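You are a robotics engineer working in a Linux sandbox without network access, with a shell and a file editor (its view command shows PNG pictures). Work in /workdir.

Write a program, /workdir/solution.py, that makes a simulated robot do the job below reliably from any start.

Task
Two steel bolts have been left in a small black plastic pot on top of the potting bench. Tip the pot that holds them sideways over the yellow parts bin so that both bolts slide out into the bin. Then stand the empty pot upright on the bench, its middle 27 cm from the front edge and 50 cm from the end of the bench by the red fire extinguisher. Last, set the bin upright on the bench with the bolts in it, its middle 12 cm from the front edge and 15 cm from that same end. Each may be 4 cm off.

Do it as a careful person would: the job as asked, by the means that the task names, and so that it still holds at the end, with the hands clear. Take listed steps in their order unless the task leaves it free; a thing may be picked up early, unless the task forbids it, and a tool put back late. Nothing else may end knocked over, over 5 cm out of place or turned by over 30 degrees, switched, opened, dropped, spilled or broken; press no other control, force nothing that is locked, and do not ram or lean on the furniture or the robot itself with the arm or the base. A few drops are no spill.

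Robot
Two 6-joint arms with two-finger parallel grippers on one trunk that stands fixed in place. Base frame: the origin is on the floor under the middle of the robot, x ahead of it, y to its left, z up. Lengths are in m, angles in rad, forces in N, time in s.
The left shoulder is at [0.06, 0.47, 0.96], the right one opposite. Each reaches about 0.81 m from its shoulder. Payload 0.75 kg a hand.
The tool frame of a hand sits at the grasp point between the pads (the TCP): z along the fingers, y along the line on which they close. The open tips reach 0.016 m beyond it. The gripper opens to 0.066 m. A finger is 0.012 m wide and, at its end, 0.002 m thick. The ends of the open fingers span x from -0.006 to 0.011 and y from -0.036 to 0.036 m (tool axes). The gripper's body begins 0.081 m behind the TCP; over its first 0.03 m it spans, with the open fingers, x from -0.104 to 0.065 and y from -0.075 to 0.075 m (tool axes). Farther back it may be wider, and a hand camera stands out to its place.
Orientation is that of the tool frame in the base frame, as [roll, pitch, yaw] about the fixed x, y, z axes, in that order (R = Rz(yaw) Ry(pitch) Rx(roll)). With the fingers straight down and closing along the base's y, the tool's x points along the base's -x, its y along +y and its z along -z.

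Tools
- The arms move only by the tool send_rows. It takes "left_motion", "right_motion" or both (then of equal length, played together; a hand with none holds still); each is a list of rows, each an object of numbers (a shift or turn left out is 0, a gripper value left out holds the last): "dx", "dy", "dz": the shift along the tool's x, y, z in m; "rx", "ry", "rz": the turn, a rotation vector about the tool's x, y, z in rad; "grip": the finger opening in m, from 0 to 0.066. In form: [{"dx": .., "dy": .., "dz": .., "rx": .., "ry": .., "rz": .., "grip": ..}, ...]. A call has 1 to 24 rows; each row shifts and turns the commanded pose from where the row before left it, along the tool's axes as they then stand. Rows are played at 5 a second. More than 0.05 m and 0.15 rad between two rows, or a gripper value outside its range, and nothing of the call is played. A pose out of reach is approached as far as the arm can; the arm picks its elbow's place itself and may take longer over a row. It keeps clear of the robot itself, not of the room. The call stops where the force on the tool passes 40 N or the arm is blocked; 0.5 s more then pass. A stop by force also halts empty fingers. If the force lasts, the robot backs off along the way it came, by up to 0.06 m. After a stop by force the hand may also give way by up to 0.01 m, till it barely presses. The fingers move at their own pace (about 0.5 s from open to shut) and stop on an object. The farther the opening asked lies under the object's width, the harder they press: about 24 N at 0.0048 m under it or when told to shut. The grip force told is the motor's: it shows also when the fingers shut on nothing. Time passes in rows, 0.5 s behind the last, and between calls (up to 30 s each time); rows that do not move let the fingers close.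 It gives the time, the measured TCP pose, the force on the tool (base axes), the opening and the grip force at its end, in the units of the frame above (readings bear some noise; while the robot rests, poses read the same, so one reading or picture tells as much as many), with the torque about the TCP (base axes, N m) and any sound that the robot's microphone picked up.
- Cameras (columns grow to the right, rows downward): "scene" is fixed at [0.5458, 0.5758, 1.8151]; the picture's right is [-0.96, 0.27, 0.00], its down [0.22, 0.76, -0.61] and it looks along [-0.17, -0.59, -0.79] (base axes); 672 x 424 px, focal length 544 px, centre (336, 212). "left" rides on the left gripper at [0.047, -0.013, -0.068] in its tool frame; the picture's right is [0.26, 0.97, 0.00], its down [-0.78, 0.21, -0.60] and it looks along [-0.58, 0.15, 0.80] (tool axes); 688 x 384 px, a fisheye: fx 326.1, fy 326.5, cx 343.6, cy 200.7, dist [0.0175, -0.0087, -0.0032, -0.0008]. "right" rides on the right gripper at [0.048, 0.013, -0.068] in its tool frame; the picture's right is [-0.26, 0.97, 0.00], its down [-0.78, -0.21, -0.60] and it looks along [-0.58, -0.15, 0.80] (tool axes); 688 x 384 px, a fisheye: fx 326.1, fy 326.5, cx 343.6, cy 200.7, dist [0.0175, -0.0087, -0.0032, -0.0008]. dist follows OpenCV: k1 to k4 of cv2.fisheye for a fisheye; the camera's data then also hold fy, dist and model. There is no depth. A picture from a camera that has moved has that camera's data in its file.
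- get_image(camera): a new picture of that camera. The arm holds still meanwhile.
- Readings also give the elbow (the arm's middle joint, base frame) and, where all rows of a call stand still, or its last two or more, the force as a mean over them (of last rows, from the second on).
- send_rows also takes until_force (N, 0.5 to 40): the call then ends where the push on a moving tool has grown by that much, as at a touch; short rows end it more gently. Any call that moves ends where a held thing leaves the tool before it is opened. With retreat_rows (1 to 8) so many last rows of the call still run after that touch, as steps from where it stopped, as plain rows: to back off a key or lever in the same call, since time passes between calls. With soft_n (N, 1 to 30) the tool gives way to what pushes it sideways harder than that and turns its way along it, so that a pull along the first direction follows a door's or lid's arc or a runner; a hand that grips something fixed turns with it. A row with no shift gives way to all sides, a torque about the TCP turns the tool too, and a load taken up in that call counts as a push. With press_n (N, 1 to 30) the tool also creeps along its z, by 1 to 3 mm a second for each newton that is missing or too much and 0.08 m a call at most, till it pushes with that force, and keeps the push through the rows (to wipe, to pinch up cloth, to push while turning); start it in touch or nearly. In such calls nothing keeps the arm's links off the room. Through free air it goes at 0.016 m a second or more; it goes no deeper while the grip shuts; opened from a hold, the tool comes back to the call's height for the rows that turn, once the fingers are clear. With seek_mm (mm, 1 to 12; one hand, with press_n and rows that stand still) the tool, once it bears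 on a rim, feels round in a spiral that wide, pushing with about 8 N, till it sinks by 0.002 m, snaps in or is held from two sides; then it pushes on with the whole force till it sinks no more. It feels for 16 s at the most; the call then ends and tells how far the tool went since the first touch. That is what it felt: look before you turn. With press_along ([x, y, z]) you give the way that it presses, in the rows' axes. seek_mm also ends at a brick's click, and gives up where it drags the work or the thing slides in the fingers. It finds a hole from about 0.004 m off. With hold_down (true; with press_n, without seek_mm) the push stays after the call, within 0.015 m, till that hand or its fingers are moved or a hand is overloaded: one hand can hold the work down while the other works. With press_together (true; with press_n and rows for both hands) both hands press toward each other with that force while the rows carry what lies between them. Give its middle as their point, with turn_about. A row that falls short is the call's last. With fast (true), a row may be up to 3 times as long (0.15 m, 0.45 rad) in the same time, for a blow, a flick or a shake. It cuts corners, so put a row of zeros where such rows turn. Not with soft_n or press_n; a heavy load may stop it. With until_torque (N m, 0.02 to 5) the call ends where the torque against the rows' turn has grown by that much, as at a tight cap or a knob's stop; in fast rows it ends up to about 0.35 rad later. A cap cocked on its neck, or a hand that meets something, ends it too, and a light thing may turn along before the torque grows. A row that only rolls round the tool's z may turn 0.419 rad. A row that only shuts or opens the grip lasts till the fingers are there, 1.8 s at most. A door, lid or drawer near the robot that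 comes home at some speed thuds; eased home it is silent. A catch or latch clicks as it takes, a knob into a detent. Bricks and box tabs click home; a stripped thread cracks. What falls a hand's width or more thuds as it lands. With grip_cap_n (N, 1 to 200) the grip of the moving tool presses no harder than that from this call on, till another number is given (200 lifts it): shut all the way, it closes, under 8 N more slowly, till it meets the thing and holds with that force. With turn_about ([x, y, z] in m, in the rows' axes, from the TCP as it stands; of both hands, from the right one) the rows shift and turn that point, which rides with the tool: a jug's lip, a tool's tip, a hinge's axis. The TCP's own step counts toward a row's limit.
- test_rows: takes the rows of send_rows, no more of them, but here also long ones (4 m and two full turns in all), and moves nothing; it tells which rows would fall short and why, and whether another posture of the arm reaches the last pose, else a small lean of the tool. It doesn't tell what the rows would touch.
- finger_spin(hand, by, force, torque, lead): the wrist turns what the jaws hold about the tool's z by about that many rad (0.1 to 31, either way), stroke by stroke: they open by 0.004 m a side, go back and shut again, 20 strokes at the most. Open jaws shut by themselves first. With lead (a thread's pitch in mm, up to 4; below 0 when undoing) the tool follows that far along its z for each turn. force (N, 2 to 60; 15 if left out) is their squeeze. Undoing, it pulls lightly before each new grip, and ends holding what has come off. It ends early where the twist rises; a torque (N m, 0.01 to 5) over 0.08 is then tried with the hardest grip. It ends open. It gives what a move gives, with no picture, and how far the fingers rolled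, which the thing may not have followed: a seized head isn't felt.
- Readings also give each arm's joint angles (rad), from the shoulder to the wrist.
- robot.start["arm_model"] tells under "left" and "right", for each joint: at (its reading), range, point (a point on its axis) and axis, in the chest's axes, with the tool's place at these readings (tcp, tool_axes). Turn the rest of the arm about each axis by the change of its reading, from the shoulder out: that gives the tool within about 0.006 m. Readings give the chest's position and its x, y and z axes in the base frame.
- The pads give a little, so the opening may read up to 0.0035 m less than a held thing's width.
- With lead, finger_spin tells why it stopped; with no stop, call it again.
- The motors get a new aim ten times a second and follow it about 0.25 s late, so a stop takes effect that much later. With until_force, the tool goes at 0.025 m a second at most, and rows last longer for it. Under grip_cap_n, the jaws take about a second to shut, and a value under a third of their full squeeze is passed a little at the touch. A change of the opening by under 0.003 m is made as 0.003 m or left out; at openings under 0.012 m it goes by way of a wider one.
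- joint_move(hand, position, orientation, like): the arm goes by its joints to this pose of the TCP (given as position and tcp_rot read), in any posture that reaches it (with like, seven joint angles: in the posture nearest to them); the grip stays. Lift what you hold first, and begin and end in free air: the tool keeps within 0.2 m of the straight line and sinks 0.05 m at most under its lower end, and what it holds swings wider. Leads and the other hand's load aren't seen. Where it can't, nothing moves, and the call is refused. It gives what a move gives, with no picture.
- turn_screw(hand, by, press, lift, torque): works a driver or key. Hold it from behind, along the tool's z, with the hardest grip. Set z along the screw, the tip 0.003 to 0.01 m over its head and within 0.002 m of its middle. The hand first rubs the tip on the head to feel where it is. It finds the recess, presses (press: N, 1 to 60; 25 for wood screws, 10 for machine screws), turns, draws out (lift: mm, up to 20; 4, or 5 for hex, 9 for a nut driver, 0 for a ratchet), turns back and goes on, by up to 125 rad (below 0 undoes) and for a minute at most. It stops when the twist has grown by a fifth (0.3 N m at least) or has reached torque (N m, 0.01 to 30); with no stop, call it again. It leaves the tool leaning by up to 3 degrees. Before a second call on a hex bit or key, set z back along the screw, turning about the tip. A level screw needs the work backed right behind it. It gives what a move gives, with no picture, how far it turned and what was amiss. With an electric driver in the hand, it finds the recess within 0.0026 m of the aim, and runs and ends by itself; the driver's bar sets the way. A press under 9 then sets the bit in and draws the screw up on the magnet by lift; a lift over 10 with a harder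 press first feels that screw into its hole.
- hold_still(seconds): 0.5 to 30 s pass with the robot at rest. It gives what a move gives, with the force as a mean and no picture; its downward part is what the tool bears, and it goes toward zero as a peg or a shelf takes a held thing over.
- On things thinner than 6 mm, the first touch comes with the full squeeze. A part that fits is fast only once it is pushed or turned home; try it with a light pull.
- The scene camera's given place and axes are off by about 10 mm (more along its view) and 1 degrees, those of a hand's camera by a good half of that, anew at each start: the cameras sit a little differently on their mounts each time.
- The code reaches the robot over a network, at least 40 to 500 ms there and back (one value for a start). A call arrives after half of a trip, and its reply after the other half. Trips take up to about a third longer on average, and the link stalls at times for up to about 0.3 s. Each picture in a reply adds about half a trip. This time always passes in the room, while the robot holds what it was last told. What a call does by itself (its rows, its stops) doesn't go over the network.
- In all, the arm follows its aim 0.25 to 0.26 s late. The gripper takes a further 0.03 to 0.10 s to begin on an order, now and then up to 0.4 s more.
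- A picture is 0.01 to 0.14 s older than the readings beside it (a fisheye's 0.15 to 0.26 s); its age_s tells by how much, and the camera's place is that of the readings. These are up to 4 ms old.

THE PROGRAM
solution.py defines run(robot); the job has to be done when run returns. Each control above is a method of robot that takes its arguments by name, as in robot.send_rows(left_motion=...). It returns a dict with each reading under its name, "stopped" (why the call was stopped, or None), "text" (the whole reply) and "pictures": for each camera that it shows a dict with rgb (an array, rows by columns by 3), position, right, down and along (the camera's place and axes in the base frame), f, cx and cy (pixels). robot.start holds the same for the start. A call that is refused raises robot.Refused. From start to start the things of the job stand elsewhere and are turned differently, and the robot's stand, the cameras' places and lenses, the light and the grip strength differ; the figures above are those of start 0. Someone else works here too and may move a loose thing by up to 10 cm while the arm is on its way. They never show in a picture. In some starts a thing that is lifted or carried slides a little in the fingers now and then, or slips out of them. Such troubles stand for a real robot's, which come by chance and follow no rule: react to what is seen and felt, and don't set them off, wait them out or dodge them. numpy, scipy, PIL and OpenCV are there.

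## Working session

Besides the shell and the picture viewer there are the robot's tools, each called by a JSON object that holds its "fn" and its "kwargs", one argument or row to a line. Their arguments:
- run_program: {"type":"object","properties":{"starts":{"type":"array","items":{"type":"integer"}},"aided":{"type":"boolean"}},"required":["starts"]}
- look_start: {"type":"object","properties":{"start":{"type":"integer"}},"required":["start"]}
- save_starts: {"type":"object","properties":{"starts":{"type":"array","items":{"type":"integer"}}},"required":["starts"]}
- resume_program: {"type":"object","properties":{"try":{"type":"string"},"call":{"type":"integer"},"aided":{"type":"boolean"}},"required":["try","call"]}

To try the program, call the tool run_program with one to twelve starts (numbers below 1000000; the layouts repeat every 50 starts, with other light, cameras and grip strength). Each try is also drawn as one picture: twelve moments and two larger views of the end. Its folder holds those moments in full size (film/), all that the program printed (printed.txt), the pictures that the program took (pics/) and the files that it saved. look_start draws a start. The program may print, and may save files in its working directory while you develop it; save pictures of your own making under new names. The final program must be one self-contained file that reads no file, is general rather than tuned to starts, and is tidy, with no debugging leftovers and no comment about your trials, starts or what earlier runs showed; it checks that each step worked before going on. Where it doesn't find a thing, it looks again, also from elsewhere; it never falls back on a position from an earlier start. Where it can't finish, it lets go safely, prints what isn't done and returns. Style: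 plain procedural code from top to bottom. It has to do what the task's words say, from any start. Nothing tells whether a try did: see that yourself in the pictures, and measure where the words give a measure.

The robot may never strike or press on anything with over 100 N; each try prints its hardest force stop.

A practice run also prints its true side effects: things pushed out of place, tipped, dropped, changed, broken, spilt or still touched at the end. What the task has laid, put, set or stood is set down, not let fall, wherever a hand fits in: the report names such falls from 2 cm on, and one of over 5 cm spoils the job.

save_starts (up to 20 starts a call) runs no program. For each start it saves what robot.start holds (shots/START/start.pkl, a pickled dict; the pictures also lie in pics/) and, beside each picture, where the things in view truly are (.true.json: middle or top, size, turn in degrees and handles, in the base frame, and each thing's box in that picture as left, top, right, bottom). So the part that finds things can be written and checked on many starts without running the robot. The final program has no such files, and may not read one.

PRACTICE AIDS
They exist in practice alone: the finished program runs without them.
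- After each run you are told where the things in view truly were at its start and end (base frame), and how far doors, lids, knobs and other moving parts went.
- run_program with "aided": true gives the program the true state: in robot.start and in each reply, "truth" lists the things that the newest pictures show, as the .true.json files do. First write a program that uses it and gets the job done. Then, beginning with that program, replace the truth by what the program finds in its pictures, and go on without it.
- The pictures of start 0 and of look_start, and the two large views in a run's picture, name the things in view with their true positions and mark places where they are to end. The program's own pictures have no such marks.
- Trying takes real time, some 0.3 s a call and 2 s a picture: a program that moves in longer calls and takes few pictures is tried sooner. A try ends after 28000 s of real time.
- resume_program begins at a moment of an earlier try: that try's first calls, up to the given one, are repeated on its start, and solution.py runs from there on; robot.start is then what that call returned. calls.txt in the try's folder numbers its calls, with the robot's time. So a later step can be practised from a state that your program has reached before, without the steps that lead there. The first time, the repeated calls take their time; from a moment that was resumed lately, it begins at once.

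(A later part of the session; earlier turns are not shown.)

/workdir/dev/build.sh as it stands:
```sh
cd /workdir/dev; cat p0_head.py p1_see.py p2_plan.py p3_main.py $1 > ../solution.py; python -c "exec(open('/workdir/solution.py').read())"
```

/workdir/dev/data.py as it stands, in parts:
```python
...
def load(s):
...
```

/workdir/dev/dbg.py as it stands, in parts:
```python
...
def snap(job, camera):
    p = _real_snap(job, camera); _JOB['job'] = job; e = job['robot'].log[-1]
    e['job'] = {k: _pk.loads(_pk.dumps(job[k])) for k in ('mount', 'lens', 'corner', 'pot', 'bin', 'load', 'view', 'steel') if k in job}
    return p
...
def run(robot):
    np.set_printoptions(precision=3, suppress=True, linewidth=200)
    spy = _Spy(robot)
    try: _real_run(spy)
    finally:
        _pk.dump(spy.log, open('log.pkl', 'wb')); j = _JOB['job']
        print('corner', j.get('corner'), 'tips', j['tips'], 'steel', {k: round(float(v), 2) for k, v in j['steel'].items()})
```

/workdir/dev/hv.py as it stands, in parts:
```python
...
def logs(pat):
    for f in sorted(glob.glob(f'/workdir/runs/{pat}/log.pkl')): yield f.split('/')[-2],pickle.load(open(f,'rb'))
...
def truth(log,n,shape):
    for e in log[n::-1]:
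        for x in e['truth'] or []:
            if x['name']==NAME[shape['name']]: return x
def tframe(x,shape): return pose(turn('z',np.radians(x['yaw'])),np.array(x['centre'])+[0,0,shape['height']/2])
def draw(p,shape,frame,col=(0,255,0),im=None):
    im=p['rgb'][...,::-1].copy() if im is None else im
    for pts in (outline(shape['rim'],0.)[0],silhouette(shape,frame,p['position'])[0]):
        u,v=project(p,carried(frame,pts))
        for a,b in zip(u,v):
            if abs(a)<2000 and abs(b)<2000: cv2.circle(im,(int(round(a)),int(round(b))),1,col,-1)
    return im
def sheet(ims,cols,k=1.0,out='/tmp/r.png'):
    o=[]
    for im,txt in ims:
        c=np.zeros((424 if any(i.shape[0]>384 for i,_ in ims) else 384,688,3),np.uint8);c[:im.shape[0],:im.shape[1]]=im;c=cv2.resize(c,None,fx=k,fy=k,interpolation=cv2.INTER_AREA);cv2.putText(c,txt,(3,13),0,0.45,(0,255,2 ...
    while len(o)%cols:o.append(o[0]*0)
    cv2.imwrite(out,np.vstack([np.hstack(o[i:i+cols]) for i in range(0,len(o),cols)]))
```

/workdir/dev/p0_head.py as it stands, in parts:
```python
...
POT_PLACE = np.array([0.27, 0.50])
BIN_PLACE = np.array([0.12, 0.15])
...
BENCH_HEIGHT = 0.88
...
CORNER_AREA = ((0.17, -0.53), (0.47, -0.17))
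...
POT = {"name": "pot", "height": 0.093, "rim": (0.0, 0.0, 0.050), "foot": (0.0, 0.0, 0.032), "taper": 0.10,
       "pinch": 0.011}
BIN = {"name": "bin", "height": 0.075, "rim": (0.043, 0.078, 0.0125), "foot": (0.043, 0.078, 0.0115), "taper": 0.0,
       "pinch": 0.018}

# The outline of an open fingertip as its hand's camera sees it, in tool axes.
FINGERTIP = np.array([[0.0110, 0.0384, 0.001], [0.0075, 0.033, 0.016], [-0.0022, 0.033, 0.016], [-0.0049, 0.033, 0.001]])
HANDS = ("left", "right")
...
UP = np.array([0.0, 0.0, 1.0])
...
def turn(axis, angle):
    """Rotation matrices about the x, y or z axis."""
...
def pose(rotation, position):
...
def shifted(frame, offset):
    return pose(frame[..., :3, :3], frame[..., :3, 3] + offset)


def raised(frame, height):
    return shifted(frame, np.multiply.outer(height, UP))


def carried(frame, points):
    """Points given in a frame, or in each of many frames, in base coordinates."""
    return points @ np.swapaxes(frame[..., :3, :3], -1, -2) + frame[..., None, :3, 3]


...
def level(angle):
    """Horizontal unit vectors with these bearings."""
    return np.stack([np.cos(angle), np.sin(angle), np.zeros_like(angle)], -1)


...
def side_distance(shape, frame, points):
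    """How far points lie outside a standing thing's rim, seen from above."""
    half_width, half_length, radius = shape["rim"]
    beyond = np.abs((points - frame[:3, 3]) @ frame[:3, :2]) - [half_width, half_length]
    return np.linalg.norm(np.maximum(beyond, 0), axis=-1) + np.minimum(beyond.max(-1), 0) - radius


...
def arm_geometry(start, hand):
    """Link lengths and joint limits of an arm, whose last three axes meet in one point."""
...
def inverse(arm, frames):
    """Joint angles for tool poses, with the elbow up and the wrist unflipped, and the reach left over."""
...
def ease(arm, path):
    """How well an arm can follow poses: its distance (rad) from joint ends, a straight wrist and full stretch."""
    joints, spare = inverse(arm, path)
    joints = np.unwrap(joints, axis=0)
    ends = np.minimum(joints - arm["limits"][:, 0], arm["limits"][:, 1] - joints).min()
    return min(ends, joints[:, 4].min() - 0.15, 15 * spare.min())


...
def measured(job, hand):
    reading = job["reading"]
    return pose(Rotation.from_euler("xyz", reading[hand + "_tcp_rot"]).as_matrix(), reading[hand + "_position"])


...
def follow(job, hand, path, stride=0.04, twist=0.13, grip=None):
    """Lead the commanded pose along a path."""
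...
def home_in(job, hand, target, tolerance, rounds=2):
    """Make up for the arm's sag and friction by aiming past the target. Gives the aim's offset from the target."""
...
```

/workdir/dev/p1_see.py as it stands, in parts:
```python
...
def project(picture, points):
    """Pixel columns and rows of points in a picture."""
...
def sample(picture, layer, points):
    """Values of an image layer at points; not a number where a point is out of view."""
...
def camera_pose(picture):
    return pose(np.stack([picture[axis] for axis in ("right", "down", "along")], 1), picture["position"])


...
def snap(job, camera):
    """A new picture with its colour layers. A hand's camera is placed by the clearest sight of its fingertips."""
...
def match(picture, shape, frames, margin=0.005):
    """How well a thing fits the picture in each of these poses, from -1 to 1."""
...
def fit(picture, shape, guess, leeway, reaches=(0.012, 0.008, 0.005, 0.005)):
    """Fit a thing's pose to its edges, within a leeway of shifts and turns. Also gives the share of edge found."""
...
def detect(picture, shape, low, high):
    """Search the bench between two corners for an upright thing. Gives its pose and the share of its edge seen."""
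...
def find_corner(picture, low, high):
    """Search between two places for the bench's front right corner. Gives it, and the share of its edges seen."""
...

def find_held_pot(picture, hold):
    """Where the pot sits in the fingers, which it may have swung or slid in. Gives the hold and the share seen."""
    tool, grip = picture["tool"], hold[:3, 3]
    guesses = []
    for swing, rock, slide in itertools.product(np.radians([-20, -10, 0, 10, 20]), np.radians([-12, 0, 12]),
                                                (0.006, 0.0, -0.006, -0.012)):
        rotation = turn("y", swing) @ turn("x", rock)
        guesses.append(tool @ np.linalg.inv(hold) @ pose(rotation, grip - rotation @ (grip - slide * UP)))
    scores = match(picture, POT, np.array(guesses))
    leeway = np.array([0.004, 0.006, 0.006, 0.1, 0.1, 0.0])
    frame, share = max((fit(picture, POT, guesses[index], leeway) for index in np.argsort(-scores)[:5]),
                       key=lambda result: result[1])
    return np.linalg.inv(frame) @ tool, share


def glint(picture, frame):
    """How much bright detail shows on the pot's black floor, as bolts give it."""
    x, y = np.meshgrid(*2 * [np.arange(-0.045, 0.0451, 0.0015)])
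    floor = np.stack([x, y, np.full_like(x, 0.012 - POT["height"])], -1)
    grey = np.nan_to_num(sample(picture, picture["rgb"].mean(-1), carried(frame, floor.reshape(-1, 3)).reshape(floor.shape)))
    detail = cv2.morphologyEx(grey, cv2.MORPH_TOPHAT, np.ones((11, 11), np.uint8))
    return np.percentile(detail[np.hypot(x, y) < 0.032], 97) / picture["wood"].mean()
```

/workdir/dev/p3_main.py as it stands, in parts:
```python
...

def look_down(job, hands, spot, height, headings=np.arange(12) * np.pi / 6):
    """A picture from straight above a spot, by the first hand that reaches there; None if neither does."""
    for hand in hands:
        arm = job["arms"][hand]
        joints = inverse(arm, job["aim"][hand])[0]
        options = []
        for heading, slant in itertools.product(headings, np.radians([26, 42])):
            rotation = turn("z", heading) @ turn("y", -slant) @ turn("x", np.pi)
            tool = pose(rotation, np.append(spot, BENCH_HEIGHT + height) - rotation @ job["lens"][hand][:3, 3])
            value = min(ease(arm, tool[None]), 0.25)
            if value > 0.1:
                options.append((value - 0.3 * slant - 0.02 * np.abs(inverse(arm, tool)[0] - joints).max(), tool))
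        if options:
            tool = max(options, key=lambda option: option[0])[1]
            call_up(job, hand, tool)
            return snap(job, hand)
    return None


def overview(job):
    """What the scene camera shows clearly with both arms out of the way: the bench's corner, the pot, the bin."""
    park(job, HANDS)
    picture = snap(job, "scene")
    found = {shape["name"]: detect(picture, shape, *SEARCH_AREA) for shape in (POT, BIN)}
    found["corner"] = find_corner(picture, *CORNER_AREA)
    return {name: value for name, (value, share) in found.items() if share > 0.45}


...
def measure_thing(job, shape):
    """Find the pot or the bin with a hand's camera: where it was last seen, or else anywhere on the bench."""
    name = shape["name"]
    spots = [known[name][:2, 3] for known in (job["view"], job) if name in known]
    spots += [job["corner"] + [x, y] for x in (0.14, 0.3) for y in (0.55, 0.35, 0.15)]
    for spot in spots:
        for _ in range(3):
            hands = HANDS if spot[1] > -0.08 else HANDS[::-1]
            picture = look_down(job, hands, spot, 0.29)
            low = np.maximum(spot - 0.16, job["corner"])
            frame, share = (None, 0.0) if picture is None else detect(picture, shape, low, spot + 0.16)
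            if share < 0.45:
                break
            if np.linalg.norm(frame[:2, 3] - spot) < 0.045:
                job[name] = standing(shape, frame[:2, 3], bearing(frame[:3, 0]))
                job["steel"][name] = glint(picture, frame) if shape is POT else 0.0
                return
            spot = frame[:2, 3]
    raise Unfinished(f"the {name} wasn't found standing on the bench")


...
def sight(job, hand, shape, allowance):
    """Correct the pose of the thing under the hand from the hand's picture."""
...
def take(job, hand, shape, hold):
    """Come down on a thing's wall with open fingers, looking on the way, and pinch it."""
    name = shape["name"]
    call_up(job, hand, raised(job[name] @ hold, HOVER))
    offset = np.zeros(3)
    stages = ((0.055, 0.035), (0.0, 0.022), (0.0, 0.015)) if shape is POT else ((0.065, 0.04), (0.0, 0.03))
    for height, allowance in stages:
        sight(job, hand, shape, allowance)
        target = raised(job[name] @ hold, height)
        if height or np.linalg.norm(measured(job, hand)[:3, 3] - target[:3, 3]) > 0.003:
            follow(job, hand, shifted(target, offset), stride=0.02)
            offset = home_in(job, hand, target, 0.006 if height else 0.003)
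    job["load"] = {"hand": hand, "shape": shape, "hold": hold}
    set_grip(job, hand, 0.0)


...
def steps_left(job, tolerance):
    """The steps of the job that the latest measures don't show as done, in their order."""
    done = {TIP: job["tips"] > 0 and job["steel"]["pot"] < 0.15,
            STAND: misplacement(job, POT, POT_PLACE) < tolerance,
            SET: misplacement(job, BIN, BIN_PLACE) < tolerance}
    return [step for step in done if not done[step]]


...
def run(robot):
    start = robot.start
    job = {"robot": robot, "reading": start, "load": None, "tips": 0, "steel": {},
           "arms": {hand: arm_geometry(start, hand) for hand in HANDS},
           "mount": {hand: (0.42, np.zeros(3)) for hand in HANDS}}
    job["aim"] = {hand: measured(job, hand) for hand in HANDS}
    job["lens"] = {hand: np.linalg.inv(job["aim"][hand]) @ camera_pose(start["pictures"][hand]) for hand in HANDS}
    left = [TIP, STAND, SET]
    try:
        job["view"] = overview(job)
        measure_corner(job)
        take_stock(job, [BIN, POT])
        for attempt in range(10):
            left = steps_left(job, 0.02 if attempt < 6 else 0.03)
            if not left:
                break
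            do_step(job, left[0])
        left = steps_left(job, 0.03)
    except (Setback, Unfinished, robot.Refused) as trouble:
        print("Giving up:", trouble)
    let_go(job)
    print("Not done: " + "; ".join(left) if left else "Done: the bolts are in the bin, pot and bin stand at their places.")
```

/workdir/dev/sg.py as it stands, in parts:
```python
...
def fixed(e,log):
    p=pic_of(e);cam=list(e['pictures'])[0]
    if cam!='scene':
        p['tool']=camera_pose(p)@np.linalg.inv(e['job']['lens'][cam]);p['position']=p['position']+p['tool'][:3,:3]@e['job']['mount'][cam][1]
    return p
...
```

View /tmp/r.png

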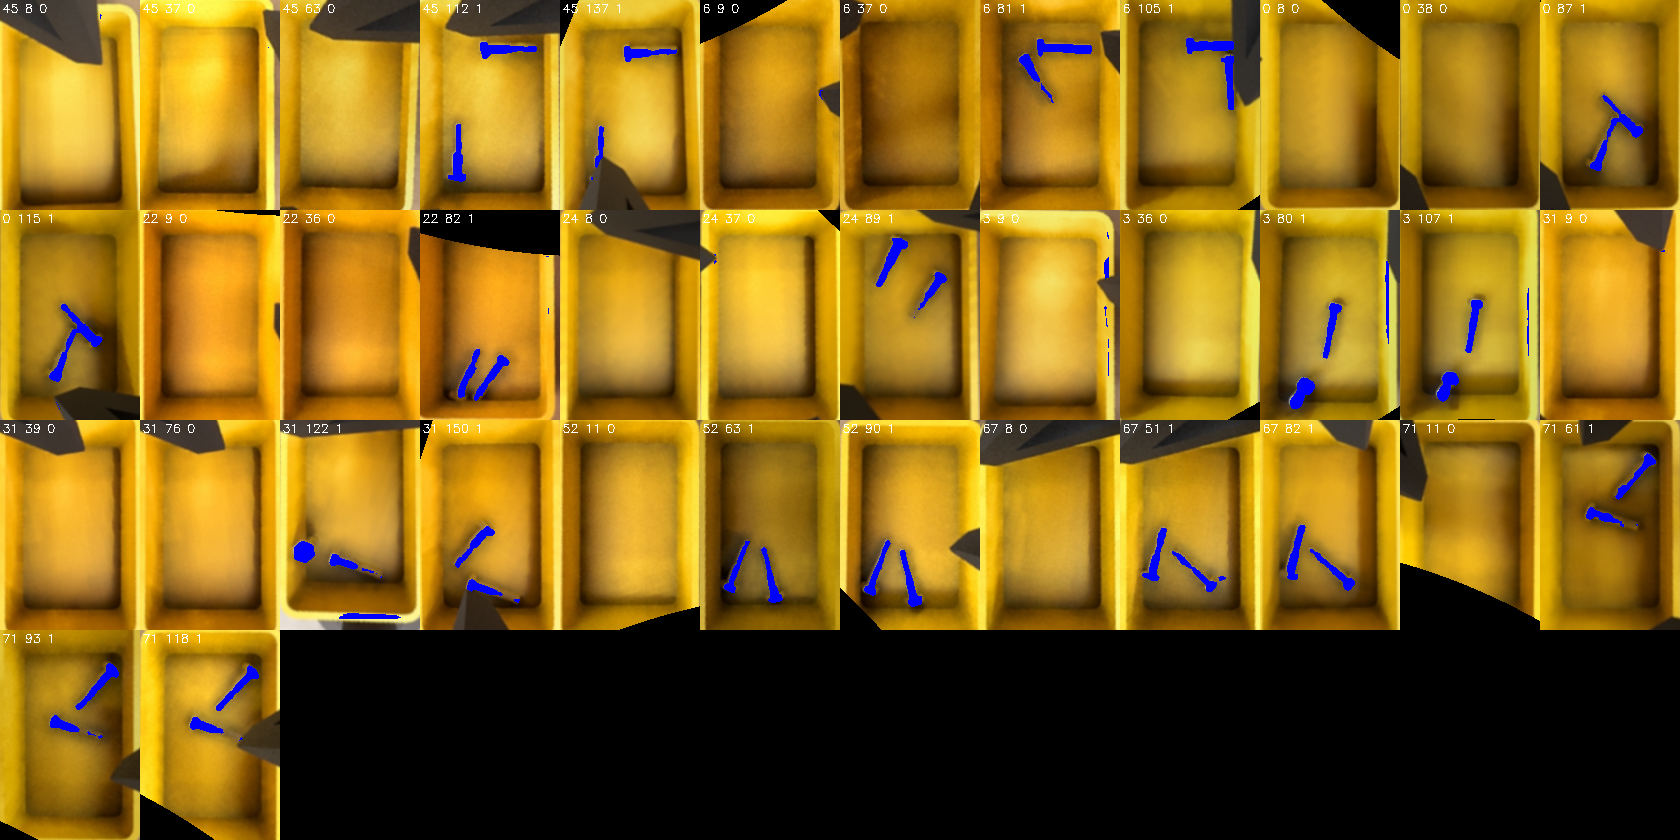

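```bash
cd /workdir/dev; python - <<'E'
s=open('p1_see.py').read()
s=s[:s.index("def find_held_pot")]+'''def find_held_pot(picture, hold):
    """Where the pot sits in the fingers, which it may have swung or slid in. Gives the hold and the share seen."""
    expected, grip = picture["tool"] @ np.linalg.inv(hold), hold[:3, 3]
    guesses = []
    for swing, rock, slide in itertools.product(np.radians([-20, -10, 0, 10, 20]), np.radians([-12, 0, 12]),
                                                (0.006, 0.0, -0.006, -0.012)):
        rotation = turn("y", swing) @ turn("x", rock)
        guesses.append(expected @ pose(rotation, grip - rotation @ (grip - slide * UP)))
    best = np.argsort(-match(picture, POT, np.array(guesses)))[:5]
    leeway = np.array([0.004, 0.006, 0.006, 0.1, 0.1, 0.0])
    fits = [fit(picture, POT, guess, leeway) for guess in [expected] + [guesses[index] for index in best]]
    frame, share = max(fits, key=lambda result: result[1] - 0.25 * np.linalg.norm((result[0] - expected)[:3, 2]))
    return np.linalg.inv(frame) @ picture["tool"], share


def count_bolts(picture, shape, frame):
    """How many bolts, two at most, show from above as pale shapes on the floor of the pot or the bin."""
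    x, y = np.meshgrid(np.arange(-0.07, 0.07, 0.001), np.arange(-0.105, 0.105, 0.001))
    floor = carried(frame, np.stack([x, y, np.full_like(x, 0.012 - shape["height"])], -1))
    eye = picture["position"]
    mouth = eye + (floor - eye) * (eye[2] - frame[2, 3]) / (eye[2] - floor[..., 2:])
    inside = side_distance(shape, frame, mouth) < -0.008
    if shape is BIN:
        inside &= sample(picture, picture["pot"], floor) < 0.3
    blue = np.nan_to_num(sample(picture, picture["rgb"][..., 2].copy(), floor))
    pale = cv2.morphologyEx(blue, cv2.MORPH_TOPHAT, np.ones((19, 19), np.uint8)) > 0.2 * picture["wood"].mean()
    steel = cv2.morphologyEx(np.uint8(pale & inside), cv2.MORPH_CLOSE, np.ones((5, 5), np.uint8))
    areas = cv2.connectedComponentsWithStats(steel)[2][1:, cv2.CC_STAT_AREA]
    return min(2, int((areas > 0.25 * BOLT_AREA).sum() + (areas > 1.5 * BOLT_AREA).sum()))
'''
open('p1_see.py','w').write(s)
s=open('p0_head.py').read()
s=s.replace('''       "pinch": 0.018}
''','''       "pinch": 0.018}
BOLT_AREA = 390  # square millimetres, seen from above
''').replace('"pinch": 0.011','"pinch": 0.007')
open('p0_head.py','w').write(s)
s=open('p3_main.py').read()
old=s[s.index("def look_down"):s.index("def overview")]
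new='''def look_down(job, hands, spot, height, headings=np.arange(12) * np.pi / 6):
    """A picture from above a spot, as straight down as one of the hands can manage; None if neither reaches."""
    for (slants, short), hand in itertools.product((((26, 42), 0.0), ((48,), 0.035), ((56,), 0.08)), hands):
        arm = job["arms"][hand]
        joints = inverse(arm, job["aim"][hand])[0]
        options = []
        for heading, slant in itertools.product(headings, np.radians(slants)):
            rotation = turn("z", heading) @ turn("y", -slant) @ turn("x", np.pi)
            eye = np.append(spot, BENCH_HEIGHT + height) - short * level(heading)
            tool = pose(rotation, eye - rotation @ job["lens"][hand][:3, 3])
            value = min(ease(arm, tool[None]), 0.25)
            if value > 0.1:
                options.append((value - 0.3 * slant - 0.02 * np.abs(inverse(arm, tool)[0] - joints).max(), tool))
        if options:
            call_up(job, hand, max(options, key=lambda option: option[0])[1])
            return snap(job, hand)
    return None


'''
s=s.replace(old,new)
s=s.replace('job["steel"][name] = glint(picture, frame) if shape is POT else 0.0','job["bolts"][name] = count_bolts(picture, shape, frame)')
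s=s.replace('job["steel"]["pot"] < 0.15','job["bolts"]["pot"] == 0').replace('"steel": {}','"bolts": {}')
old=s[s.index("    stages = ((0.055"):s.index('''    job["load"] = {"hand": hand, "shape": shape, "hold": hold}''')]
new='''    stages = ((0.06, 0.035), (0.022, 0.022), (0.0, 0.015)) if shape is POT else ((0.065, 0.04), (0.0, 0.03))
    for height, allowance in stages:
        sight(job, hand, shape, allowance)
        target = raised(job[name] @ hold, height)
        follow(job, hand, shifted(target, offset), stride=0.02)
        offset = home_in(job, hand, target, 0.006 if height > 0.03 else 0.003)
'''
s=s.replace(old,new)
open('p3_main.py','w').write(s)
s=open('dbg.py').read()
s=s.replace("'view', 'steel')","'view', 'bolts')").replace("'steel', {k: round(float(v), 2) for k, v in j['steel'].items()}","'bolts', j['bolts']")
open('dbg.py','w').write(s)
E
cat > bf.py <<'E'
__name__='x'
exec(open('/workdir/dev/sg.py').read())
for name,log in logs(sys.argv[1]):
    out=[]
    for e,e2 in zip(log,log[1:]):
        if e['name']=='get_image' and 'measure_thing' in e['stack']:
            p=fixed(e,log);spot=p['position'][:2]
            for shape in (POT,BIN):
                t=tframe(truth(log,e['n'],shape),shape)
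                if np.linalg.norm(t[:2,3]-spot)>0.1: continue
                f,s=detect(p,shape,spot-.16,spot+.16)
                if f is None: continue
                tipped=any('tip_pot' in q['stack'] and q['name']=='hold_still' for q in log[:e['n']])
                c=count_bolts(p,shape,f);want=2*(tipped==(shape is BIN))
                out.append(f"{shape['name']}{c}"+('' if c==want else f'(!{e["n"]})'))
    print(name,*out)
E
cd ..; python dev/bf.py '01[23]_*'; python dev/sg.py '01[23]_*' | grep hold
python - <<'E'
exec(''.join(open(f'/workdir/dev/{f}').read() for f in ('p0_head.py','p1_see.py','p2_plan.py','p3_main.py')))
import pickle
for s in (0,3,22,24):
    start=pickle.load(open(f'/workdir/shots/{s}/start.pkl','rb'))
    job={'reading':start,'arms':{h:arm_geometry(start,h) for h in HANDS}}
    job["aim"] = {hand: measured(job, hand) for hand in HANDS}
    job["lens"] = {hand: np.linalg.inv(job["aim"][hand]) @ camera_pose(start["pictures"][hand]) for hand in HANDS}
    got=[]
    call_up=lambda j,h,t:got.append((h,t)); snap=lambda j,h:1
    print(s,job['arms']['left']['shoulder'])
    for x in np.arange(.5,.78,.04):
        row=[]
        for y in np.arange(-.3,.41,.1):
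            r=look_down(job,HANDS,np.array([x,y]),.29)
            row.append('  - ' if r is None else got[-1][0][0]+'%3d'%round(np.degrees(np.arccos(-got[-1][1][2,2]))))
        print(round(x,2),*row)
E
```

```text
012_start45 bin1(!8) pot2 bin0 pot2 bin1(!63) pot0 bin2 bin2
012_start6 bin0 pot2 bin0 pot0 bin2 bin2
013_start0 bin0 pot2 bin0 pot0 bin2 bin2
013_start22 bin0 pot2 bin0 bin2 pot0
013_start24 bin0 pot2 bin0 bin2
013_start3 bin0 pot2 bin0 pot0 bin2 bin2
013_start31 bin0 pot2 bin0 pot2 bin0 pot0 bin2 bin2
013_start52 bin0 pot2 pot0 bin2 bin2
013_start67 bin0 pot2 pot0 bin2 bin2
013_start71 bin0 pot2 pot0 bin2 bin2 bin2
   hold 80 r 0.0413 depth 0.0158 share 0.56 w 0.0081 tilt est 8.0 true 9
   hold 91 r 0.0413 depth 0.0162 share 0.58 w 0.0072 tilt est 4.0 true 4
   hold 53 r 0.0419 depth 0.0132 share 0.58 w 0.007 tilt est 6.0 true 8
   hold 64 r 0.042 depth 0.0123 share 0.58 w 0.003 tilt est 11.0 true 6
   hold 54 r 0.0429 depth 0.0051 share 0.46 w 0.0038 tilt est 6.0 true 1
   hold 65 r 0.0447 depth -0.0024 share 0.52 w 0.0019 tilt est 4.0 true 6
   hold 50 r 0.0432 depth 0.0133 share 0.4 w 0.0062 tilt est 15.0 true 13
   hold 61 r 0.0486 depth 0.0265 share 0.35 w 0.0053 tilt est 3.0 true 36
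   hold 52 r 0.0342 depth 0.0213 share 0.4 w 0.0166 tilt est 6.0 true 6
   hold 65 r 0.0341 depth 0.0217 share 0.31 w 0.0141 tilt est 2.0 true 3
   hold 50 r 0.0427 depth 0.0095 share 0.67 w 0.0076 tilt est 7.0 true 8
   hold 61 r 0.0433 depth 0.0087 share 0.71 w 0.0025 tilt est 9.0 true 8
   hold 55 r 0.0402 depth 0.0269 share 0.52 w 0.008 tilt est 16.0 true 15
   hold 57 r 0.0346 depth 0.0305 share 0.48 w 0.008 tilt est 3.0 true 7
   hold 92 r 0.0403 depth 0.027 share 0.52 w 0.0077 tilt est 16.0 true 14
   hold 103 r 0.0408 depth 0.0236 share 0.52 w 0.0077 tilt est 3.0 true 9
   hold 30 r 0.0427 depth 0.0072 share 0.42 w 0.0078 tilt est 2.0 true 4
   hold 41 r 0.0425 depth 0.0079 share 0.62 w 0.0066 tilt est 7.0 true 10
   hold 23 r 0.0424 depth 0.0201 share 0.42 w 0.0087 tilt est 8.0 true 5
   hold 34 r 0.0412 depth 0.0157 share 0.52 w 0.0084 tilt est 4.0 true 1
   hold 27 r 0.0426 depth 0.0128 share 0.27 w 0.0049 tilt est 8.0 true 9
   hold 38 r 0.0426 depth 0.0132 share 0.31 w 0.0029 tilt est 8.0 true 7
0 [0.06   0.4699 0.9598]
0.5 r 26 r 26 r 26 l 42 l 26 l 26 l 26 l 26
0.54 r 26 r 26 r 42 l 48 l 42 l 26 l 26 l 26
0.58 r 26 r 26 r 42 l 56 l 42 l 26 l 26 l 26
0.62 r 26 r 42 r 48 l 56 l 48 l 42 l 26 l 26
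0.66 r 42 r 48 r 56   -  l 56 l 48 l 42 l 26
0.7 r 48 r 56   -    -    -  l 56 l 48 l 42
0.74 r 56 r 56   -    -    -  l 56 l 56 l 48
0.78 r 56   -    -    -    -    -  l 56 l 56
3 [0.0599 0.47   0.96  ]
0.5 r 26 r 26 r 26 l 42 l 26 l 26 l 26 l 26
0.54 r 26 r 26 r 42 l 48 l 42 l 26 l 26 l 26
0.58 r 26 r 26 r 42 l 56 l 42 l 26 l 26 l 26
0.62 r 26 r 42 r 48 l 56 l 48 l 42 l 26 l 26
0.66 r 42 r 48 r 56   -  l 56 l 48 l 42 l 26
0.7 r 48 r 56   -    -    -  l 56 l 48 l 42
0.74 r 56 r 56   -    -    -  l 56 l 56 l 48
0.78 r 56   -    -    -    -    -  l 56 l 56
22 [0.0601 0.4699 0.96  ]
0.5 r 26 r 26 r 26 l 42 l 26 l 26 l 26 l 26
0.54 r 26 r 26 r 42 l 48 l 26 l 26 l 26 l 26
0.58 r 26 r 26 r 42 l 56 l 42 l 26 l 26 l 26
0.62 r 26 r 42 r 48 l 56 l 48 l 42 l 26 l 26
0.66 r 42 r 48 r 56   -  l 56 l 48 l 42 l 26
0.7 r 48 r 56   -    -    -  l 56 l 48 l 42
0.74 r 56 r 56   -    -    -  l 56 l 56 l 48
0.78 r 56   -    -    -    -    -  l 56 l 56
24 [0.06 0.47 0.96]
0.5 r 26 r 26 r 26 l 42 l 26 l 26 l 26 l 26
0.54 r 26 r 26 r 42 l 48 l 42 l 26 l 26 l 26
0.58 r 26 r 26 r 42 l 56 l 42 l 26 l 26 l 26
0.62 r 26 r 42 r 48 l 56 l 48 l 42 l 26 l 26
0.66 r 42 r 48 r 56   -  l 56 l 48 l 42 l 26
0.7 r 48 r 56   -    -    -  l 56 l 48 l 42
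0.74 r 56 r 56   -    -    -  l 56 l 56 l 48
0.78 r 56   -    -    -    -    -  l 56 l 56
```

```bash
cd /workdir/dev; python - <<'E'
s=open('p3_main.py').read()
s=s.replace('''    for (slants, short), hand in itertools.product((((26, 42), 0.0), ((48,), 0.035), ((56,), 0.08)), hands):
''','''    views = (((26, 42), 0.0), ((48,), 0.035), ((56,), 0.08), ((64,), 0.13))
    for (slants, short), hand in itertools.product(views, hands):
''')
open('p3_main.py','w').write(s)
s=open('p1_see.py').read()
s=s.replace('''inside &= sample(picture, picture["pot"], floor) < 0.3''','''inside &= sample(picture, cv2.dilate(picture["pot"], np.ones((7, 7))), floor) < 0.3''')
open('p1_see.py','w').write(s)
E
cd ..; python dev/bf.py '01[23]_*'; sh dev/build.sh dbg.py
```

```text
012_start45 bin1(!8) pot2 bin0 pot2 bin1(!63) pot0 bin2 bin2
012_start6 bin0 pot2 bin0 pot0 bin2 bin2
013_start0 bin0 pot2 bin0 pot0 bin2 bin2
013_start22 bin0 pot2 bin0 bin2 pot0
013_start24 bin0 pot2 bin0 bin2
013_start3 bin0 pot2 bin0 pot0 bin2 bin2
013_start31 bin0 pot2 bin0 pot2 bin0 pot0 bin2 bin2
013_start52 bin0 pot2 pot0 bin2 bin2
013_start67 bin0 pot2 pot0 bin2 bin2
013_start71 bin0 pot2 pot0 bin2 bin2 bin2
```

{"fn": "run_program", "kwargs": {
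  "starts": [22,24,31,4,5,7,9,10,11,12,13,14],
  "aided": true
}}

```text
start 22: the program ran to its end; ended at 191 s after 115 calls; force stops 0; side effects: none; picture: runs/014_start22/film.png
truly, at the start (base frame, m): nursery pot middle [0.462, 0.31, 0.926], turned 0.0 degrees; parts bin middle [0.499, 0.124, 0.917], turned 9.0 degrees; medium hex bolt middle [0.461, 0.313, 0.893], turned 26.0 degrees; medium hex bolt middle [0.466, 0.318, 0.902], turned -24.0 degrees; potting bench top top [0.63, 0.77, 0.88], turned 0.0 degrees
truly, at the end (base frame, m): nursery pot middle [0.596, 0.195, 0.927], turned -9.0 degrees; parts bin middle [0.443, -0.161, 0.917], turned 4.0 degrees; medium hex bolt middle [0.42, -0.123, 0.89], turned 180.0 degrees; medium hex bolt middle [0.422, -0.161, 0.892], turned 140.0 degrees; funnel middle [0.6, 0.49, 0.942], turned 0.0 degrees
Done: the bolts are in the bin, pot and bin stand at their places.
corner [ 0.32  -0.307] tips 1 bolts {'bin': 2, 'pot': 0}

start 24: the program ran to its end; ended at 217 s after 114 calls; force stops 0; side effects: none; picture: runs/014_start24/film.png
truly, at the start (base frame, m): nursery pot middle [0.512, 0.239, 0.926], turned 0.0 degrees; parts bin middle [0.532, 0.061, 0.917], turned 89.0 degrees; medium hex bolt middle [0.511, 0.242, 0.893], turned 26.0 degrees; medium hex bolt middle [0.516, 0.247, 0.902], turned -24.0 degrees; measuring jug middle [0.49, 0.6, 0.952], turned -90.0 degrees; funnel middle [0.65, 0.44, 0.942], turned 0.0 degrees; clay pot middle [0.48, 0.8, 0.927], turned 0.0 degrees
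truly, at the end (base frame, m): nursery pot middle [0.644, 0.15, 0.927], turned -84.0 degrees; parts bin middle [0.488, -0.201, 0.917], turned 86.0 degrees; medium hex bolt middle [0.542, -0.192, 0.89], turned 90.0 degrees; medium hex bolt middle [0.557, -0.182, 0.888], turned 107.0 degrees; funnel middle [0.65, 0.44, 0.942], turned 0.0 degrees
Done: the bolts are in the bin, pot and bin stand at their places.
corner [ 0.364 -0.352] tips 1 bolts {'bin': 2, 'pot': 0}

start 31: the program ran to its end; ended at 225 s after 124 calls; force stops 0; side effects: none; picture: runs/014_start31/film.png
truly, at the start (base frame, m): nursery pot middle [0.462, 0.122, 0.926], turned 0.0 degrees; parts bin middle [0.46, -0.16, 0.917], turned -95.0 degrees; medium hex bolt middle [0.461, 0.125, 0.893], turned 26.0 degrees; medium hex bolt middle [0.466, 0.13, 0.902], turned -24.0 degrees; potting bench top top [0.63, 0.67, 0.88], turned 0.0 degrees; measuring jug middle [0.44, 0.55, 0.952], turned -90.0 degrees; funnel middle [0.6, 0.39, 0.942], turned 0.0 degrees; clay pot middle [0.43, 0.75, 0.927], turned 0.0 degrees; plant food cap middle [0.72, 0.53, 1.038], turned -90.0 degrees
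truly, at the end (base frame, m): nursery pot middle [0.587, 0.107, 0.927], turned 0.0 degrees; parts bin middle [0.444, -0.245, 0.917], turned -94.0 degrees; medium hex bolt middle [0.416, -0.266, 0.89], turned -34.0 degrees; medium hex bolt middle [0.377, -0.256, 0.892], turned 98.0 degrees; funnel middle [0.6, 0.39, 0.942], turned 0.0 degrees
Done: the bolts are in the bin, pot and bin stand at their places.
corner [ 0.317 -0.402] tips 1 bolts {'bin': 2, 'pot': 0}

start 4: the program ran to its end; ended at 156 s after 90 calls; force stops 0; side effects: none; picture: runs/014_start4/film.png
truly, at the start (base frame, m): nursery pot middle [0.384, 0.153, 0.926], turned 0.0 degrees; parts bin middle [0.383, -0.07, 0.917], turned -13.0 degrees; medium hex bolt middle [0.383, 0.156, 0.893], turned 26.0 degrees; medium hex bolt middle [0.388, 0.161, 0.902], turned -24.0 degrees; potting bench top top [0.58, 0.67, 0.88], turned 0.0 degrees; measuring jug middle [0.39, 0.55, 0.952], turned -90.0 degrees; funnel middle [0.55, 0.39, 0.942], turned 0.0 degrees; clay pot middle [0.38, 0.75, 0.927], turned 0.0 degrees; plant food cap middle [0.67, 0.53, 1.038], turned -90.0 degrees; plant food bottle middle [0.67, 0.53, 0.955], turned -90.0 degrees
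truly, at the end (base frame, m): nursery pot middle [0.538, 0.25, 0.927], turned 24.0 degrees; parts bin middle [0.382, -0.092, 0.917], turned -8.0 degrees; medium hex bolt middle [0.346, -0.064, 0.89], turned -101.0 degrees; medium hex bolt middle [0.418, -0.031, 0.89], turned -38.0 degrees; measuring jug middle [0.39, 0.55, 0.952], turned -90.0 degrees; funnel middle [0.549, 0.391, 0.942], turned 0.0 degrees
Done: the bolts are in the bin, pot and bin stand at their places.
corner [ 0.263 -0.244] tips 1 bolts {'bin': 2, 'pot': 0}

start 5: the program ran to its end; ended at 344 s after 192 calls; force stops 0; side effects: none; picture: runs/014_start5/film.png
truly, at the start (base frame, m): nursery pot middle [0.488, 0.253, 0.926], turned 0.0 degrees; parts bin middle [0.468, 0.035, 0.917], turned 14.0 degrees; medium hex bolt middle [0.487, 0.256, 0.893], turned 26.0 degrees; medium hex bolt middle [0.492, 0.261, 0.902], turned -24.0 degrees; measuring jug middle [0.44, 0.65, 0.952], turned -90.0 degrees; funnel middle [0.6, 0.49, 0.942], turned 0.0 degrees
truly, at the end (base frame, m): nursery pot middle [0.488, 0.253, 0.926], turned 0.0 degrees; parts bin middle [0.468, 0.035, 0.917], turned 14.0 degrees; medium hex bolt middle [0.487, 0.256, 0.893], turned 26.0 degrees; medium hex bolt middle [0.492, 0.261, 0.902], turned -24.0 degrees; funnel middle [0.6, 0.49, 0.942], turned 0.0 degrees
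Setback: the pot isn't where it was
Setback: the pot isn't where it was
Setback: the pot isn't where it was
Setback: the pot isn't where it was
Setback: the pot isn't where it was
Setback: the pot isn't where it was
Setback: the pot isn't where it was
Setback: the pot isn't where it was
Setback: the pot isn't where it was
Setback: the pot isn't where it was
Not done: tip both bolts from the pot into the bin; stand the pot at its place; set the bin at its place
corner [ 0.32  -0.293] tips 0 bolts {'bin': 0, 'pot': 2}

start 7: the program ran to its end; ended at 158 s after 92 calls; force stops 0; side effects: none; picture: runs/014_start7/film.png
truly, at the start (base frame, m): nursery pot middle [0.512, 0.153, 0.926], turned 0.0 degrees; parts bin middle [0.485, -0.103, 0.917], turned -17.0 degrees; medium hex bolt middle [0.511, 0.156, 0.893], turned 26.0 degrees; medium hex bolt middle [0.516, 0.161, 0.902], turned -24.0 degrees; potting bench top top [0.68, 0.72, 0.88], turned 0.0 degrees; measuring jug middle [0.49, 0.6, 0.952], turned -90.0 degrees; funnel middle [0.65, 0.44, 0.942], turned 0.0 degrees; clay pot middle [0.48, 0.8, 0.927], turned 0.0 degrees
truly, at the end (base frame, m): nursery pot middle [0.638, 0.146, 0.927], turned 3.0 degrees; parts bin middle [0.482, -0.202, 0.917], turned -17.0 degrees; medium hex bolt middle [0.448, -0.175, 0.892], turned 73.0 degrees; medium hex bolt middle [0.459, -0.279, 0.888], turned 167.0 degrees; funnel middle [0.65, 0.44, 0.942], turned 0.0 degrees
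Done: the bolts are in the bin, pot and bin stand at their places.
corner [ 0.365 -0.339] tips 1 bolts {'bin': 1, 'pot': 0}

start 9: the program ran to its end; ended at 260 s after 149 calls; force stops 0; side effects: none; picture: runs/014_start9/film.png
truly, at the start (base frame, m): nursery pot middle [0.404, 0.253, 0.926], turned 0.0 degrees; parts bin middle [0.409, 0.046, 0.917], turned -8.0 degrees; medium hex bolt middle [0.403, 0.256, 0.893], turned 26.0 degrees; medium hex bolt middle [0.408, 0.261, 0.902], turned -24.0 degrees; potting bench top top [0.63, 0.77, 0.88], turned 0.0 degrees; measuring jug middle [0.44, 0.65, 0.952], turned -90.0 degrees; funnel middle [0.6, 0.49, 0.942], turned 0.0 degrees
truly, at the end (base frame, m): nursery pot middle [0.6, 0.19, 0.927], turned 60.0 degrees; parts bin middle [0.447, -0.151, 0.917], turned -11.0 degrees; medium hex bolt middle [0.451, -0.111, 0.893], turned -40.0 degrees; medium hex bolt middle [0.468, -0.096, 0.89], turned -87.0 degrees; potting bench top top [0.63, 0.77, 0.88], turned 0.0 degrees; measuring jug middle [0.44, 0.65, 0.952], turned -90.0 degrees; funnel middle [0.6, 0.49, 0.942], turned 0.0 degrees
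  [43 t=77.9] do_step>move_pot>lift>follow stopped in row 7 (left hand): the held thing left the tool; the comman
Setback: stopped in row 7 (left hand): the held thing left the tool; the commanded pose is now the measured one
Done: the bolts are in the bin, pot and bin stand at their places.
corner [ 0.323 -0.291] tips 1 bolts {'bin': 2, 'pot': 0}

start 10: the program ran to its end; ended at 147 s after 89 calls; force stops 0; side effects: none; picture: runs/014_start10/film.png
truly, at the start (base frame, m): nursery pot middle [0.462, 0.203, 0.926], turned 0.0 degrees; parts bin middle [0.497, -0.034, 0.917], turned -180.0 degrees; medium hex bolt middle [0.461, 0.206, 0.893], turned 26.0 degrees; medium hex bolt middle [0.466, 0.211, 0.902], turned -24.0 degrees; potting bench top top [0.68, 0.72, 0.88], turned 0.0 degrees; measuring jug middle [0.49, 0.6, 0.952], turned -90.0 degrees; funnel middle [0.65, 0.44, 0.942], turned 0.0 degrees; clay pot middle [0.48, 0.8, 0.927], turned 0.0 degrees
truly, at the end (base frame, m): nursery pot middle [0.636, 0.152, 0.927], turned 13.0 degrees; parts bin middle [0.484, -0.19, 0.917], turned -180.0 degrees; medium hex bolt middle [0.518, -0.168, 0.892], turned -98.0 degrees; medium hex bolt middle [0.5, -0.144, 0.889], turned -101.0 degrees; funnel middle [0.65, 0.44, 0.942], turned 0.0 degrees
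Done: the bolts are in the bin, pot and bin stand at their places.
corner [ 0.355 -0.353] tips 1 bolts {'bin': 2, 'pot': 0}

start 11: the program ran to its end; ended at 148 s after 88 calls; force stops 0; side effects: none; picture: runs/014_start11/film.png
truly, at the start (base frame, m): nursery pot middle [0.412, 0.12, 0.926], turned 0.0 degrees; parts bin middle [0.383, -0.122, 0.917], turned 126.0 degrees; medium hex bolt middle [0.411, 0.123, 0.893], turned 26.0 degrees; medium hex bolt middle [0.416, 0.128, 0.902], turned -24.0 degrees; potting bench top top [0.58, 0.67, 0.88], turned 0.0 degrees; measuring jug middle [0.39, 0.55, 0.952], turned -90.0 degrees; funnel middle [0.55, 0.39, 0.942], turned 0.0 degrees; clay pot middle [0.38, 0.75, 0.927], turned 0.0 degrees; plant food cap middle [0.67, 0.53, 1.038], turned -90.0 degrees; plant food bottle middle [0.67, 0.53, 0.955], turned -90.0 degrees
truly, at the end (base frame, m): nursery pot middle [0.543, 0.102, 0.927], turned -2.0 degrees; parts bin middle [0.386, -0.251, 0.917], turned 125.0 degrees; medium hex bolt middle [0.332, -0.278, 0.892], turned -30.0 degrees; medium hex bolt middle [0.364, -0.263, 0.889], turned -172.0 degrees; measuring jug middle [0.39, 0.55, 0.952], turned -90.0 degrees; funnel middle [0.55, 0.39, 0.942], turned 0.0 degrees; clay pot middle [0.38, 0.75, 0.927], turned 0.0 degrees; plant food bottle middle [0.67, 0.53, 0.955], turned -90.0 degrees
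Done: the bolts are in the bin, pot and bin stand at their places.
corner [ 0.263 -0.403] tips 1 bolts {'bin': 2, 'pot': 0}

start 12: the program ran to its end; ended at 138 s after 86 calls; force stops 0; side effects: none; picture: runs/014_start12/film.png
truly, at the start (base frame, m): nursery pot middle [0.377, 0.153, 0.926], turned 0.0 degrees; parts bin middle [0.4, -0.032, 0.917], turned 10.0 degrees; medium hex bolt middle [0.376, 0.156, 0.893], turned 26.0 degrees; medium hex bolt middle [0.381, 0.161, 0.902], turned -24.0 degrees; potting bench top top [0.58, 0.67, 0.88], turned 0.0 degrees; measuring jug middle [0.39, 0.55, 0.952], turned -90.0 degrees; funnel middle [0.55, 0.39, 0.942], turned 0.0 degrees; clay pot middle [0.38, 0.75, 0.927], turned 0.0 degrees; plant food cap middle [0.67, 0.53, 1.038], turned -90.0 degrees; plant food bottle middle [0.67, 0.53, 0.955], turned -90.0 degrees
truly, at the end (base frame, m): nursery pot middle [0.542, 0.101, 0.927], turned -1.0 degrees; parts bin middle [0.39, -0.25, 0.917], turned 8.0 degrees; medium hex bolt middle [0.371, -0.236, 0.892], turned -18.0 degrees; medium hex bolt middle [0.429, -0.265, 0.89], turned -83.0 degrees; measuring jug middle [0.39, 0.55, 0.952], turned -90.0 degrees; funnel middle [0.55, 0.39, 0.942], turned 0.0 degrees; plant food bottle middle [0.67, 0.53, 0.955], turned -90.0 degrees
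Done: the bolts are in the bin, pot and bin stand at their places.
corner [ 0.273 -0.398] tips 1 bolts {'bin': 2, 'pot': 0}

start 13: the program ran to its end; ended at 211 s after 115 calls; force stops 0; side effects: none; picture: runs/014_start13/film.png
truly, at the start (base frame, m): nursery pot middle [0.419, 0.253, 0.926], turned 0.0 degrees; parts bin middle [0.415, 0.049, 0.917], turned 49.0 degrees; medium hex bolt middle [0.418, 0.256, 0.893], turned 26.0 degrees; medium hex bolt middle [0.423, 0.261, 0.902], turned -24.0 degrees; measuring jug middle [0.44, 0.65, 0.952], turned -90.0 degrees; funnel middle [0.6, 0.49, 0.942], turned 0.0 degrees
truly, at the end (base frame, m): nursery pot middle [0.598, 0.199, 0.927], turned 15.0 degrees; parts bin middle [0.442, -0.148, 0.917], turned 18.0 degrees; medium hex bolt middle [0.442, -0.137, 0.892], turned -8.0 degrees; medium hex bolt middle [0.445, -0.094, 0.892], turned -93.0 degrees; potting bench top top [0.63, 0.77, 0.88], turned 0.0 degrees; measuring jug middle [0.44, 0.65, 0.952], turned -90.0 degrees; funnel middle [0.6, 0.49, 0.942], turned 0.0 degrees
  [23 t=46.4] do_step>move_pot>lift>follow stopped in row 6 (left hand): the held thing left the tool; the comman
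Setback: stopped in row 6 (left hand): the held thing left the tool; the commanded pose is now the measured one
Done: the bolts are in the bin, pot and bin stand at their places.
corner [ 0.322 -0.3  ] tips 1 bolts {'bin': 2, 'pot': 0}

start 14: the program ran to its end; ended at 249 s after 118 calls; force stops 0; side effects: none; picture: runs/014_start14/film.png
truly, at the start (base frame, m): nursery pot middle [0.462, 0.205, 0.926], turned 0.0 degrees; parts bin middle [0.433, 0.045, 0.917], turned -75.0 degrees; medium hex bolt middle [0.461, 0.208, 0.893], turned 26.0 degrees; medium hex bolt middle [0.466, 0.213, 0.902], turned -24.0 degrees; potting bench top top [0.63, 0.67, 0.88], turned 0.0 degrees; measuring jug middle [0.44, 0.55, 0.952], turned -90.0 degrees; clay pot middle [0.43, 0.75, 0.927], turned 0.0 degrees; funnel middle [0.6, 0.39, 0.942], turned 0.0 degrees; plant food cap middle [0.72, 0.53, 1.038], turned -90.0 degrees
truly, at the end (base frame, m): nursery pot middle [0.588, 0.08, 0.927], turned -83.0 degrees; parts bin middle [0.448, -0.265, 0.917], turned -107.0 degrees; medium hex bolt middle [0.506, -0.275, 0.898], turned -54.0 degrees; medium hex bolt middle [0.51, -0.297, 0.889], turned 85.0 degrees; funnel middle [0.6, 0.39, 0.942], turned 0.0 degrees
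Done: the bolts are in the bin, pot and bin stand at their places.
corner [ 0.32 -0.42] tips 1 bolts {'bin': 2, 'pot': 0}
```

```bash
cd /workdir; cat > dev/ev.py <<'E'
__name__='x'
exec(open('/workdir/dev/sg.py').read())
def true_corner(log):
    for e in log:
        for x in e['truth'] or []:
            if x['name']=='funnel': return np.round(np.array(x['centre'][:2])-[.28,.79],2)
if len(sys.argv)>1:
  for name,log in logs(sys.argv[1]):
    c=true_corner(log);j=[e['job'] for e in log if 'job' in e][-1]
    P,B=(np.array(truth(log,len(log)-1,s)['centre'][:2]) for s in (POT,BIN))
    ep,eb=P-c-POT_PLACE,B-c-BIN_PLACE
    v=j['view'].get('corner')
    print(name,'pot',(ep*1000).round(),'bin',(eb*1000).round(),'corner err',((j['corner']-c)*1000).round(),'scene',None if v is None else ((v-c)*1000).round(),'BAD'*int(max(np.linalg.norm(ep),np.linalg.norm(eb))>.03))
E
python dev/ev.py '01[234]_*'; python - <<'E'
__name__='x'
exec(open('/workdir/dev/sg.py').read())
ims=[]
for name,log in list(logs('014_start4'))+list(logs('014_start14'))+list(logs('014_start5')):
    for e in log[:24]:
        if e['name']=='get_image' and ('measure_corner' in e['stack'] or e['n']<4 or ('sight' in e['stack'] and name.endswith('5'))):
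            p=fixed(e,log);im=p['rgb'][...,::-1].copy()
            if 'sight' in e['stack']:
                old=e['job']['pot'];f,s=detect(p,POT,old[:2,3]-.05,old[:2,3]+.05);print(e['n'],old[:3,3],f[:3,3],s,e['job']['mount']);im=draw(p,POT,f);im=draw(p,POT,old,(0,0,255),im)
            else:
                c,s=find_corner(p,*CORNER_AREA);print(name,e['n'],c,s,p['position'])
                u,v=project(p,np.array([[*c,.88]]));cv2.circle(im,(int(u[0]),int(v[0])),5,(0,255,0),2)
            ims.append((im,f"{name} {e['n']}"))
sheet(ims[:12],3,0.9)
E
```

```text
012_start45 pot [ 2. -9.] bin [-4. -1.] corner err [-2. -3.] scene [ 1. 25.] 
012_start6 pot [ 0. 12.] bin [-6.  3.] corner err [-1. -4.] scene [-8. 12.] 
013_start0 pot [ 4. -4.] bin [2. 4.] corner err [-4.  3.] scene [ -2. 118.] 
013_start22 pot [ 48. -13.] bin [ -4. 160.] corner err [ 0. -7.] scene [  3. -13.] BAD
013_start24 pot [ 0. -6.] bin [ -7. 172.] corner err [-6. -2.] scene [  4. -22.] BAD
013_start3 pot [3. 2.] bin [10. -6.] corner err [ 4. -6.] scene [24.  5.] 
013_start31 pot [2. 2.] bin [ 0. 14.] corner err [-3. -2.] scene [-2. 18.] 
013_start52 pot [-3.  1.] bin [-8.  5.] corner err [-8.  2.] scene None 
013_start67 pot [5. 4.] bin [11.  7.] corner err [-7.  1.] scene [23.  5.] 
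013_start71 pot [7. 6.] bin [ -1. -10.] corner err [  1. -13.] scene [-12.  26.] 
014_start10 pot [-4.  2.] bin [-6. 10.] corner err [-15.  -3.] scene [-28.   0.] 
014_start11 pot [3. 2.] bin [-4. -1.] corner err [-7. -3.] scene [-35.  17.] 
014_start12 pot [2. 1.] bin [0. 0.] corner err [3. 2.] scene [-7. 19.] 
014_start13 pot [ 8. -1.] bin [2. 2.] corner err [ 2. -0.] scene [20. 26.] 
014_start14 pot [ -2. -20.] bin [  8. -15.] corner err [ -0. -20.] scene [ -9. -22.] 
014_start22 pot [ 6. -5.] bin [  3. -11.] corner err [ 0. -7.] scene [  0. -14.] 
014_start24 pot [4. 0.] bin [-2. -1.] corner err [-6. -2.] scene [  5. -23.] 
014_start31 pot [-3.  7.] bin [4. 5.] corner err [-3. -2.] scene [-2. 18.] 
014_start4 pot [ -2. 150.] bin [ -8. 158.] corner err [ -7. 156.] scene [ 1. -5.] BAD
014_start5 pot [-102.   53.] bin [ 28. 185.] corner err [0. 7.] scene [ 7. 12.] BAD
014_start7 pot [-2. -4.] bin [-8. -2.] corner err [-5. 11.] scene [16.  2.] 
014_start9 pot [ 10. -10.] bin [ 7. -1.] corner err [3. 9.] scene [  4. -54.] 
014_start4 1 [ 0.272 -0.406] 0.81985366 [ 0.171 -0.189  1.997]
014_start4 3 [ 0.263 -0.402] 0.95742714 [ 0.291 -0.389  1.113]
014_start4 6 [ 0.266 -0.401] 0.91287094 [ 0.336 -0.334  1.112]
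014_start4 9 [ 0.263 -0.403] 0.94624984 [ 0.285 -0.384  1.111]
014_start4 12 [ 0.266 -0.401] 0.93708646 [ 0.339 -0.229  1.112]
014_start4 15 [ 0.264 -0.406] 0.72064334 [ 0.295 -0.23   1.109]
014_start14 1 [ 0.317 -0.424] 0.9830287 [0.661 0.506 1.834]
014_start14 3 [ 0.318 -0.421] 0.9191783 [ 0.339 -0.406  1.106]
014_start5 1 [ 0.326 -0.287] 0.8997823 [0.045 0.447 1.839]
014_start5 3 [ 0.321 -0.292] 0.91156274 [ 0.345 -0.269  1.113]
16 [0.498 0.261 0.973] [0.484 0.26  0.949] 0.875 {'left': (np.float32(0.5875057), array([ 0.001,  0.001, -0.002])), 'right': (np.float32(0.48555437), array([-0.003, -0.002,  0.001]))}
18 [0.484 0.26  0.955] [0.478 0.249 0.952] 0.5416666666666666 {'left': (np.float32(0.5875057), array([ 0.001,  0.001, -0.002])), 'right': (np.float32(0.48555437), array([-0.003, -0.002,  0.001]))}
21 [0.478 0.249 0.955] [0.428 0.272 0.985] 0.22916666666666666 {'left': (np.float32(0.5875057), array([ 0.001,  0.001, -0.002])), 'right': (np.float32(0.48555437), array([-0.003, -0.002,  0.001]))}
```

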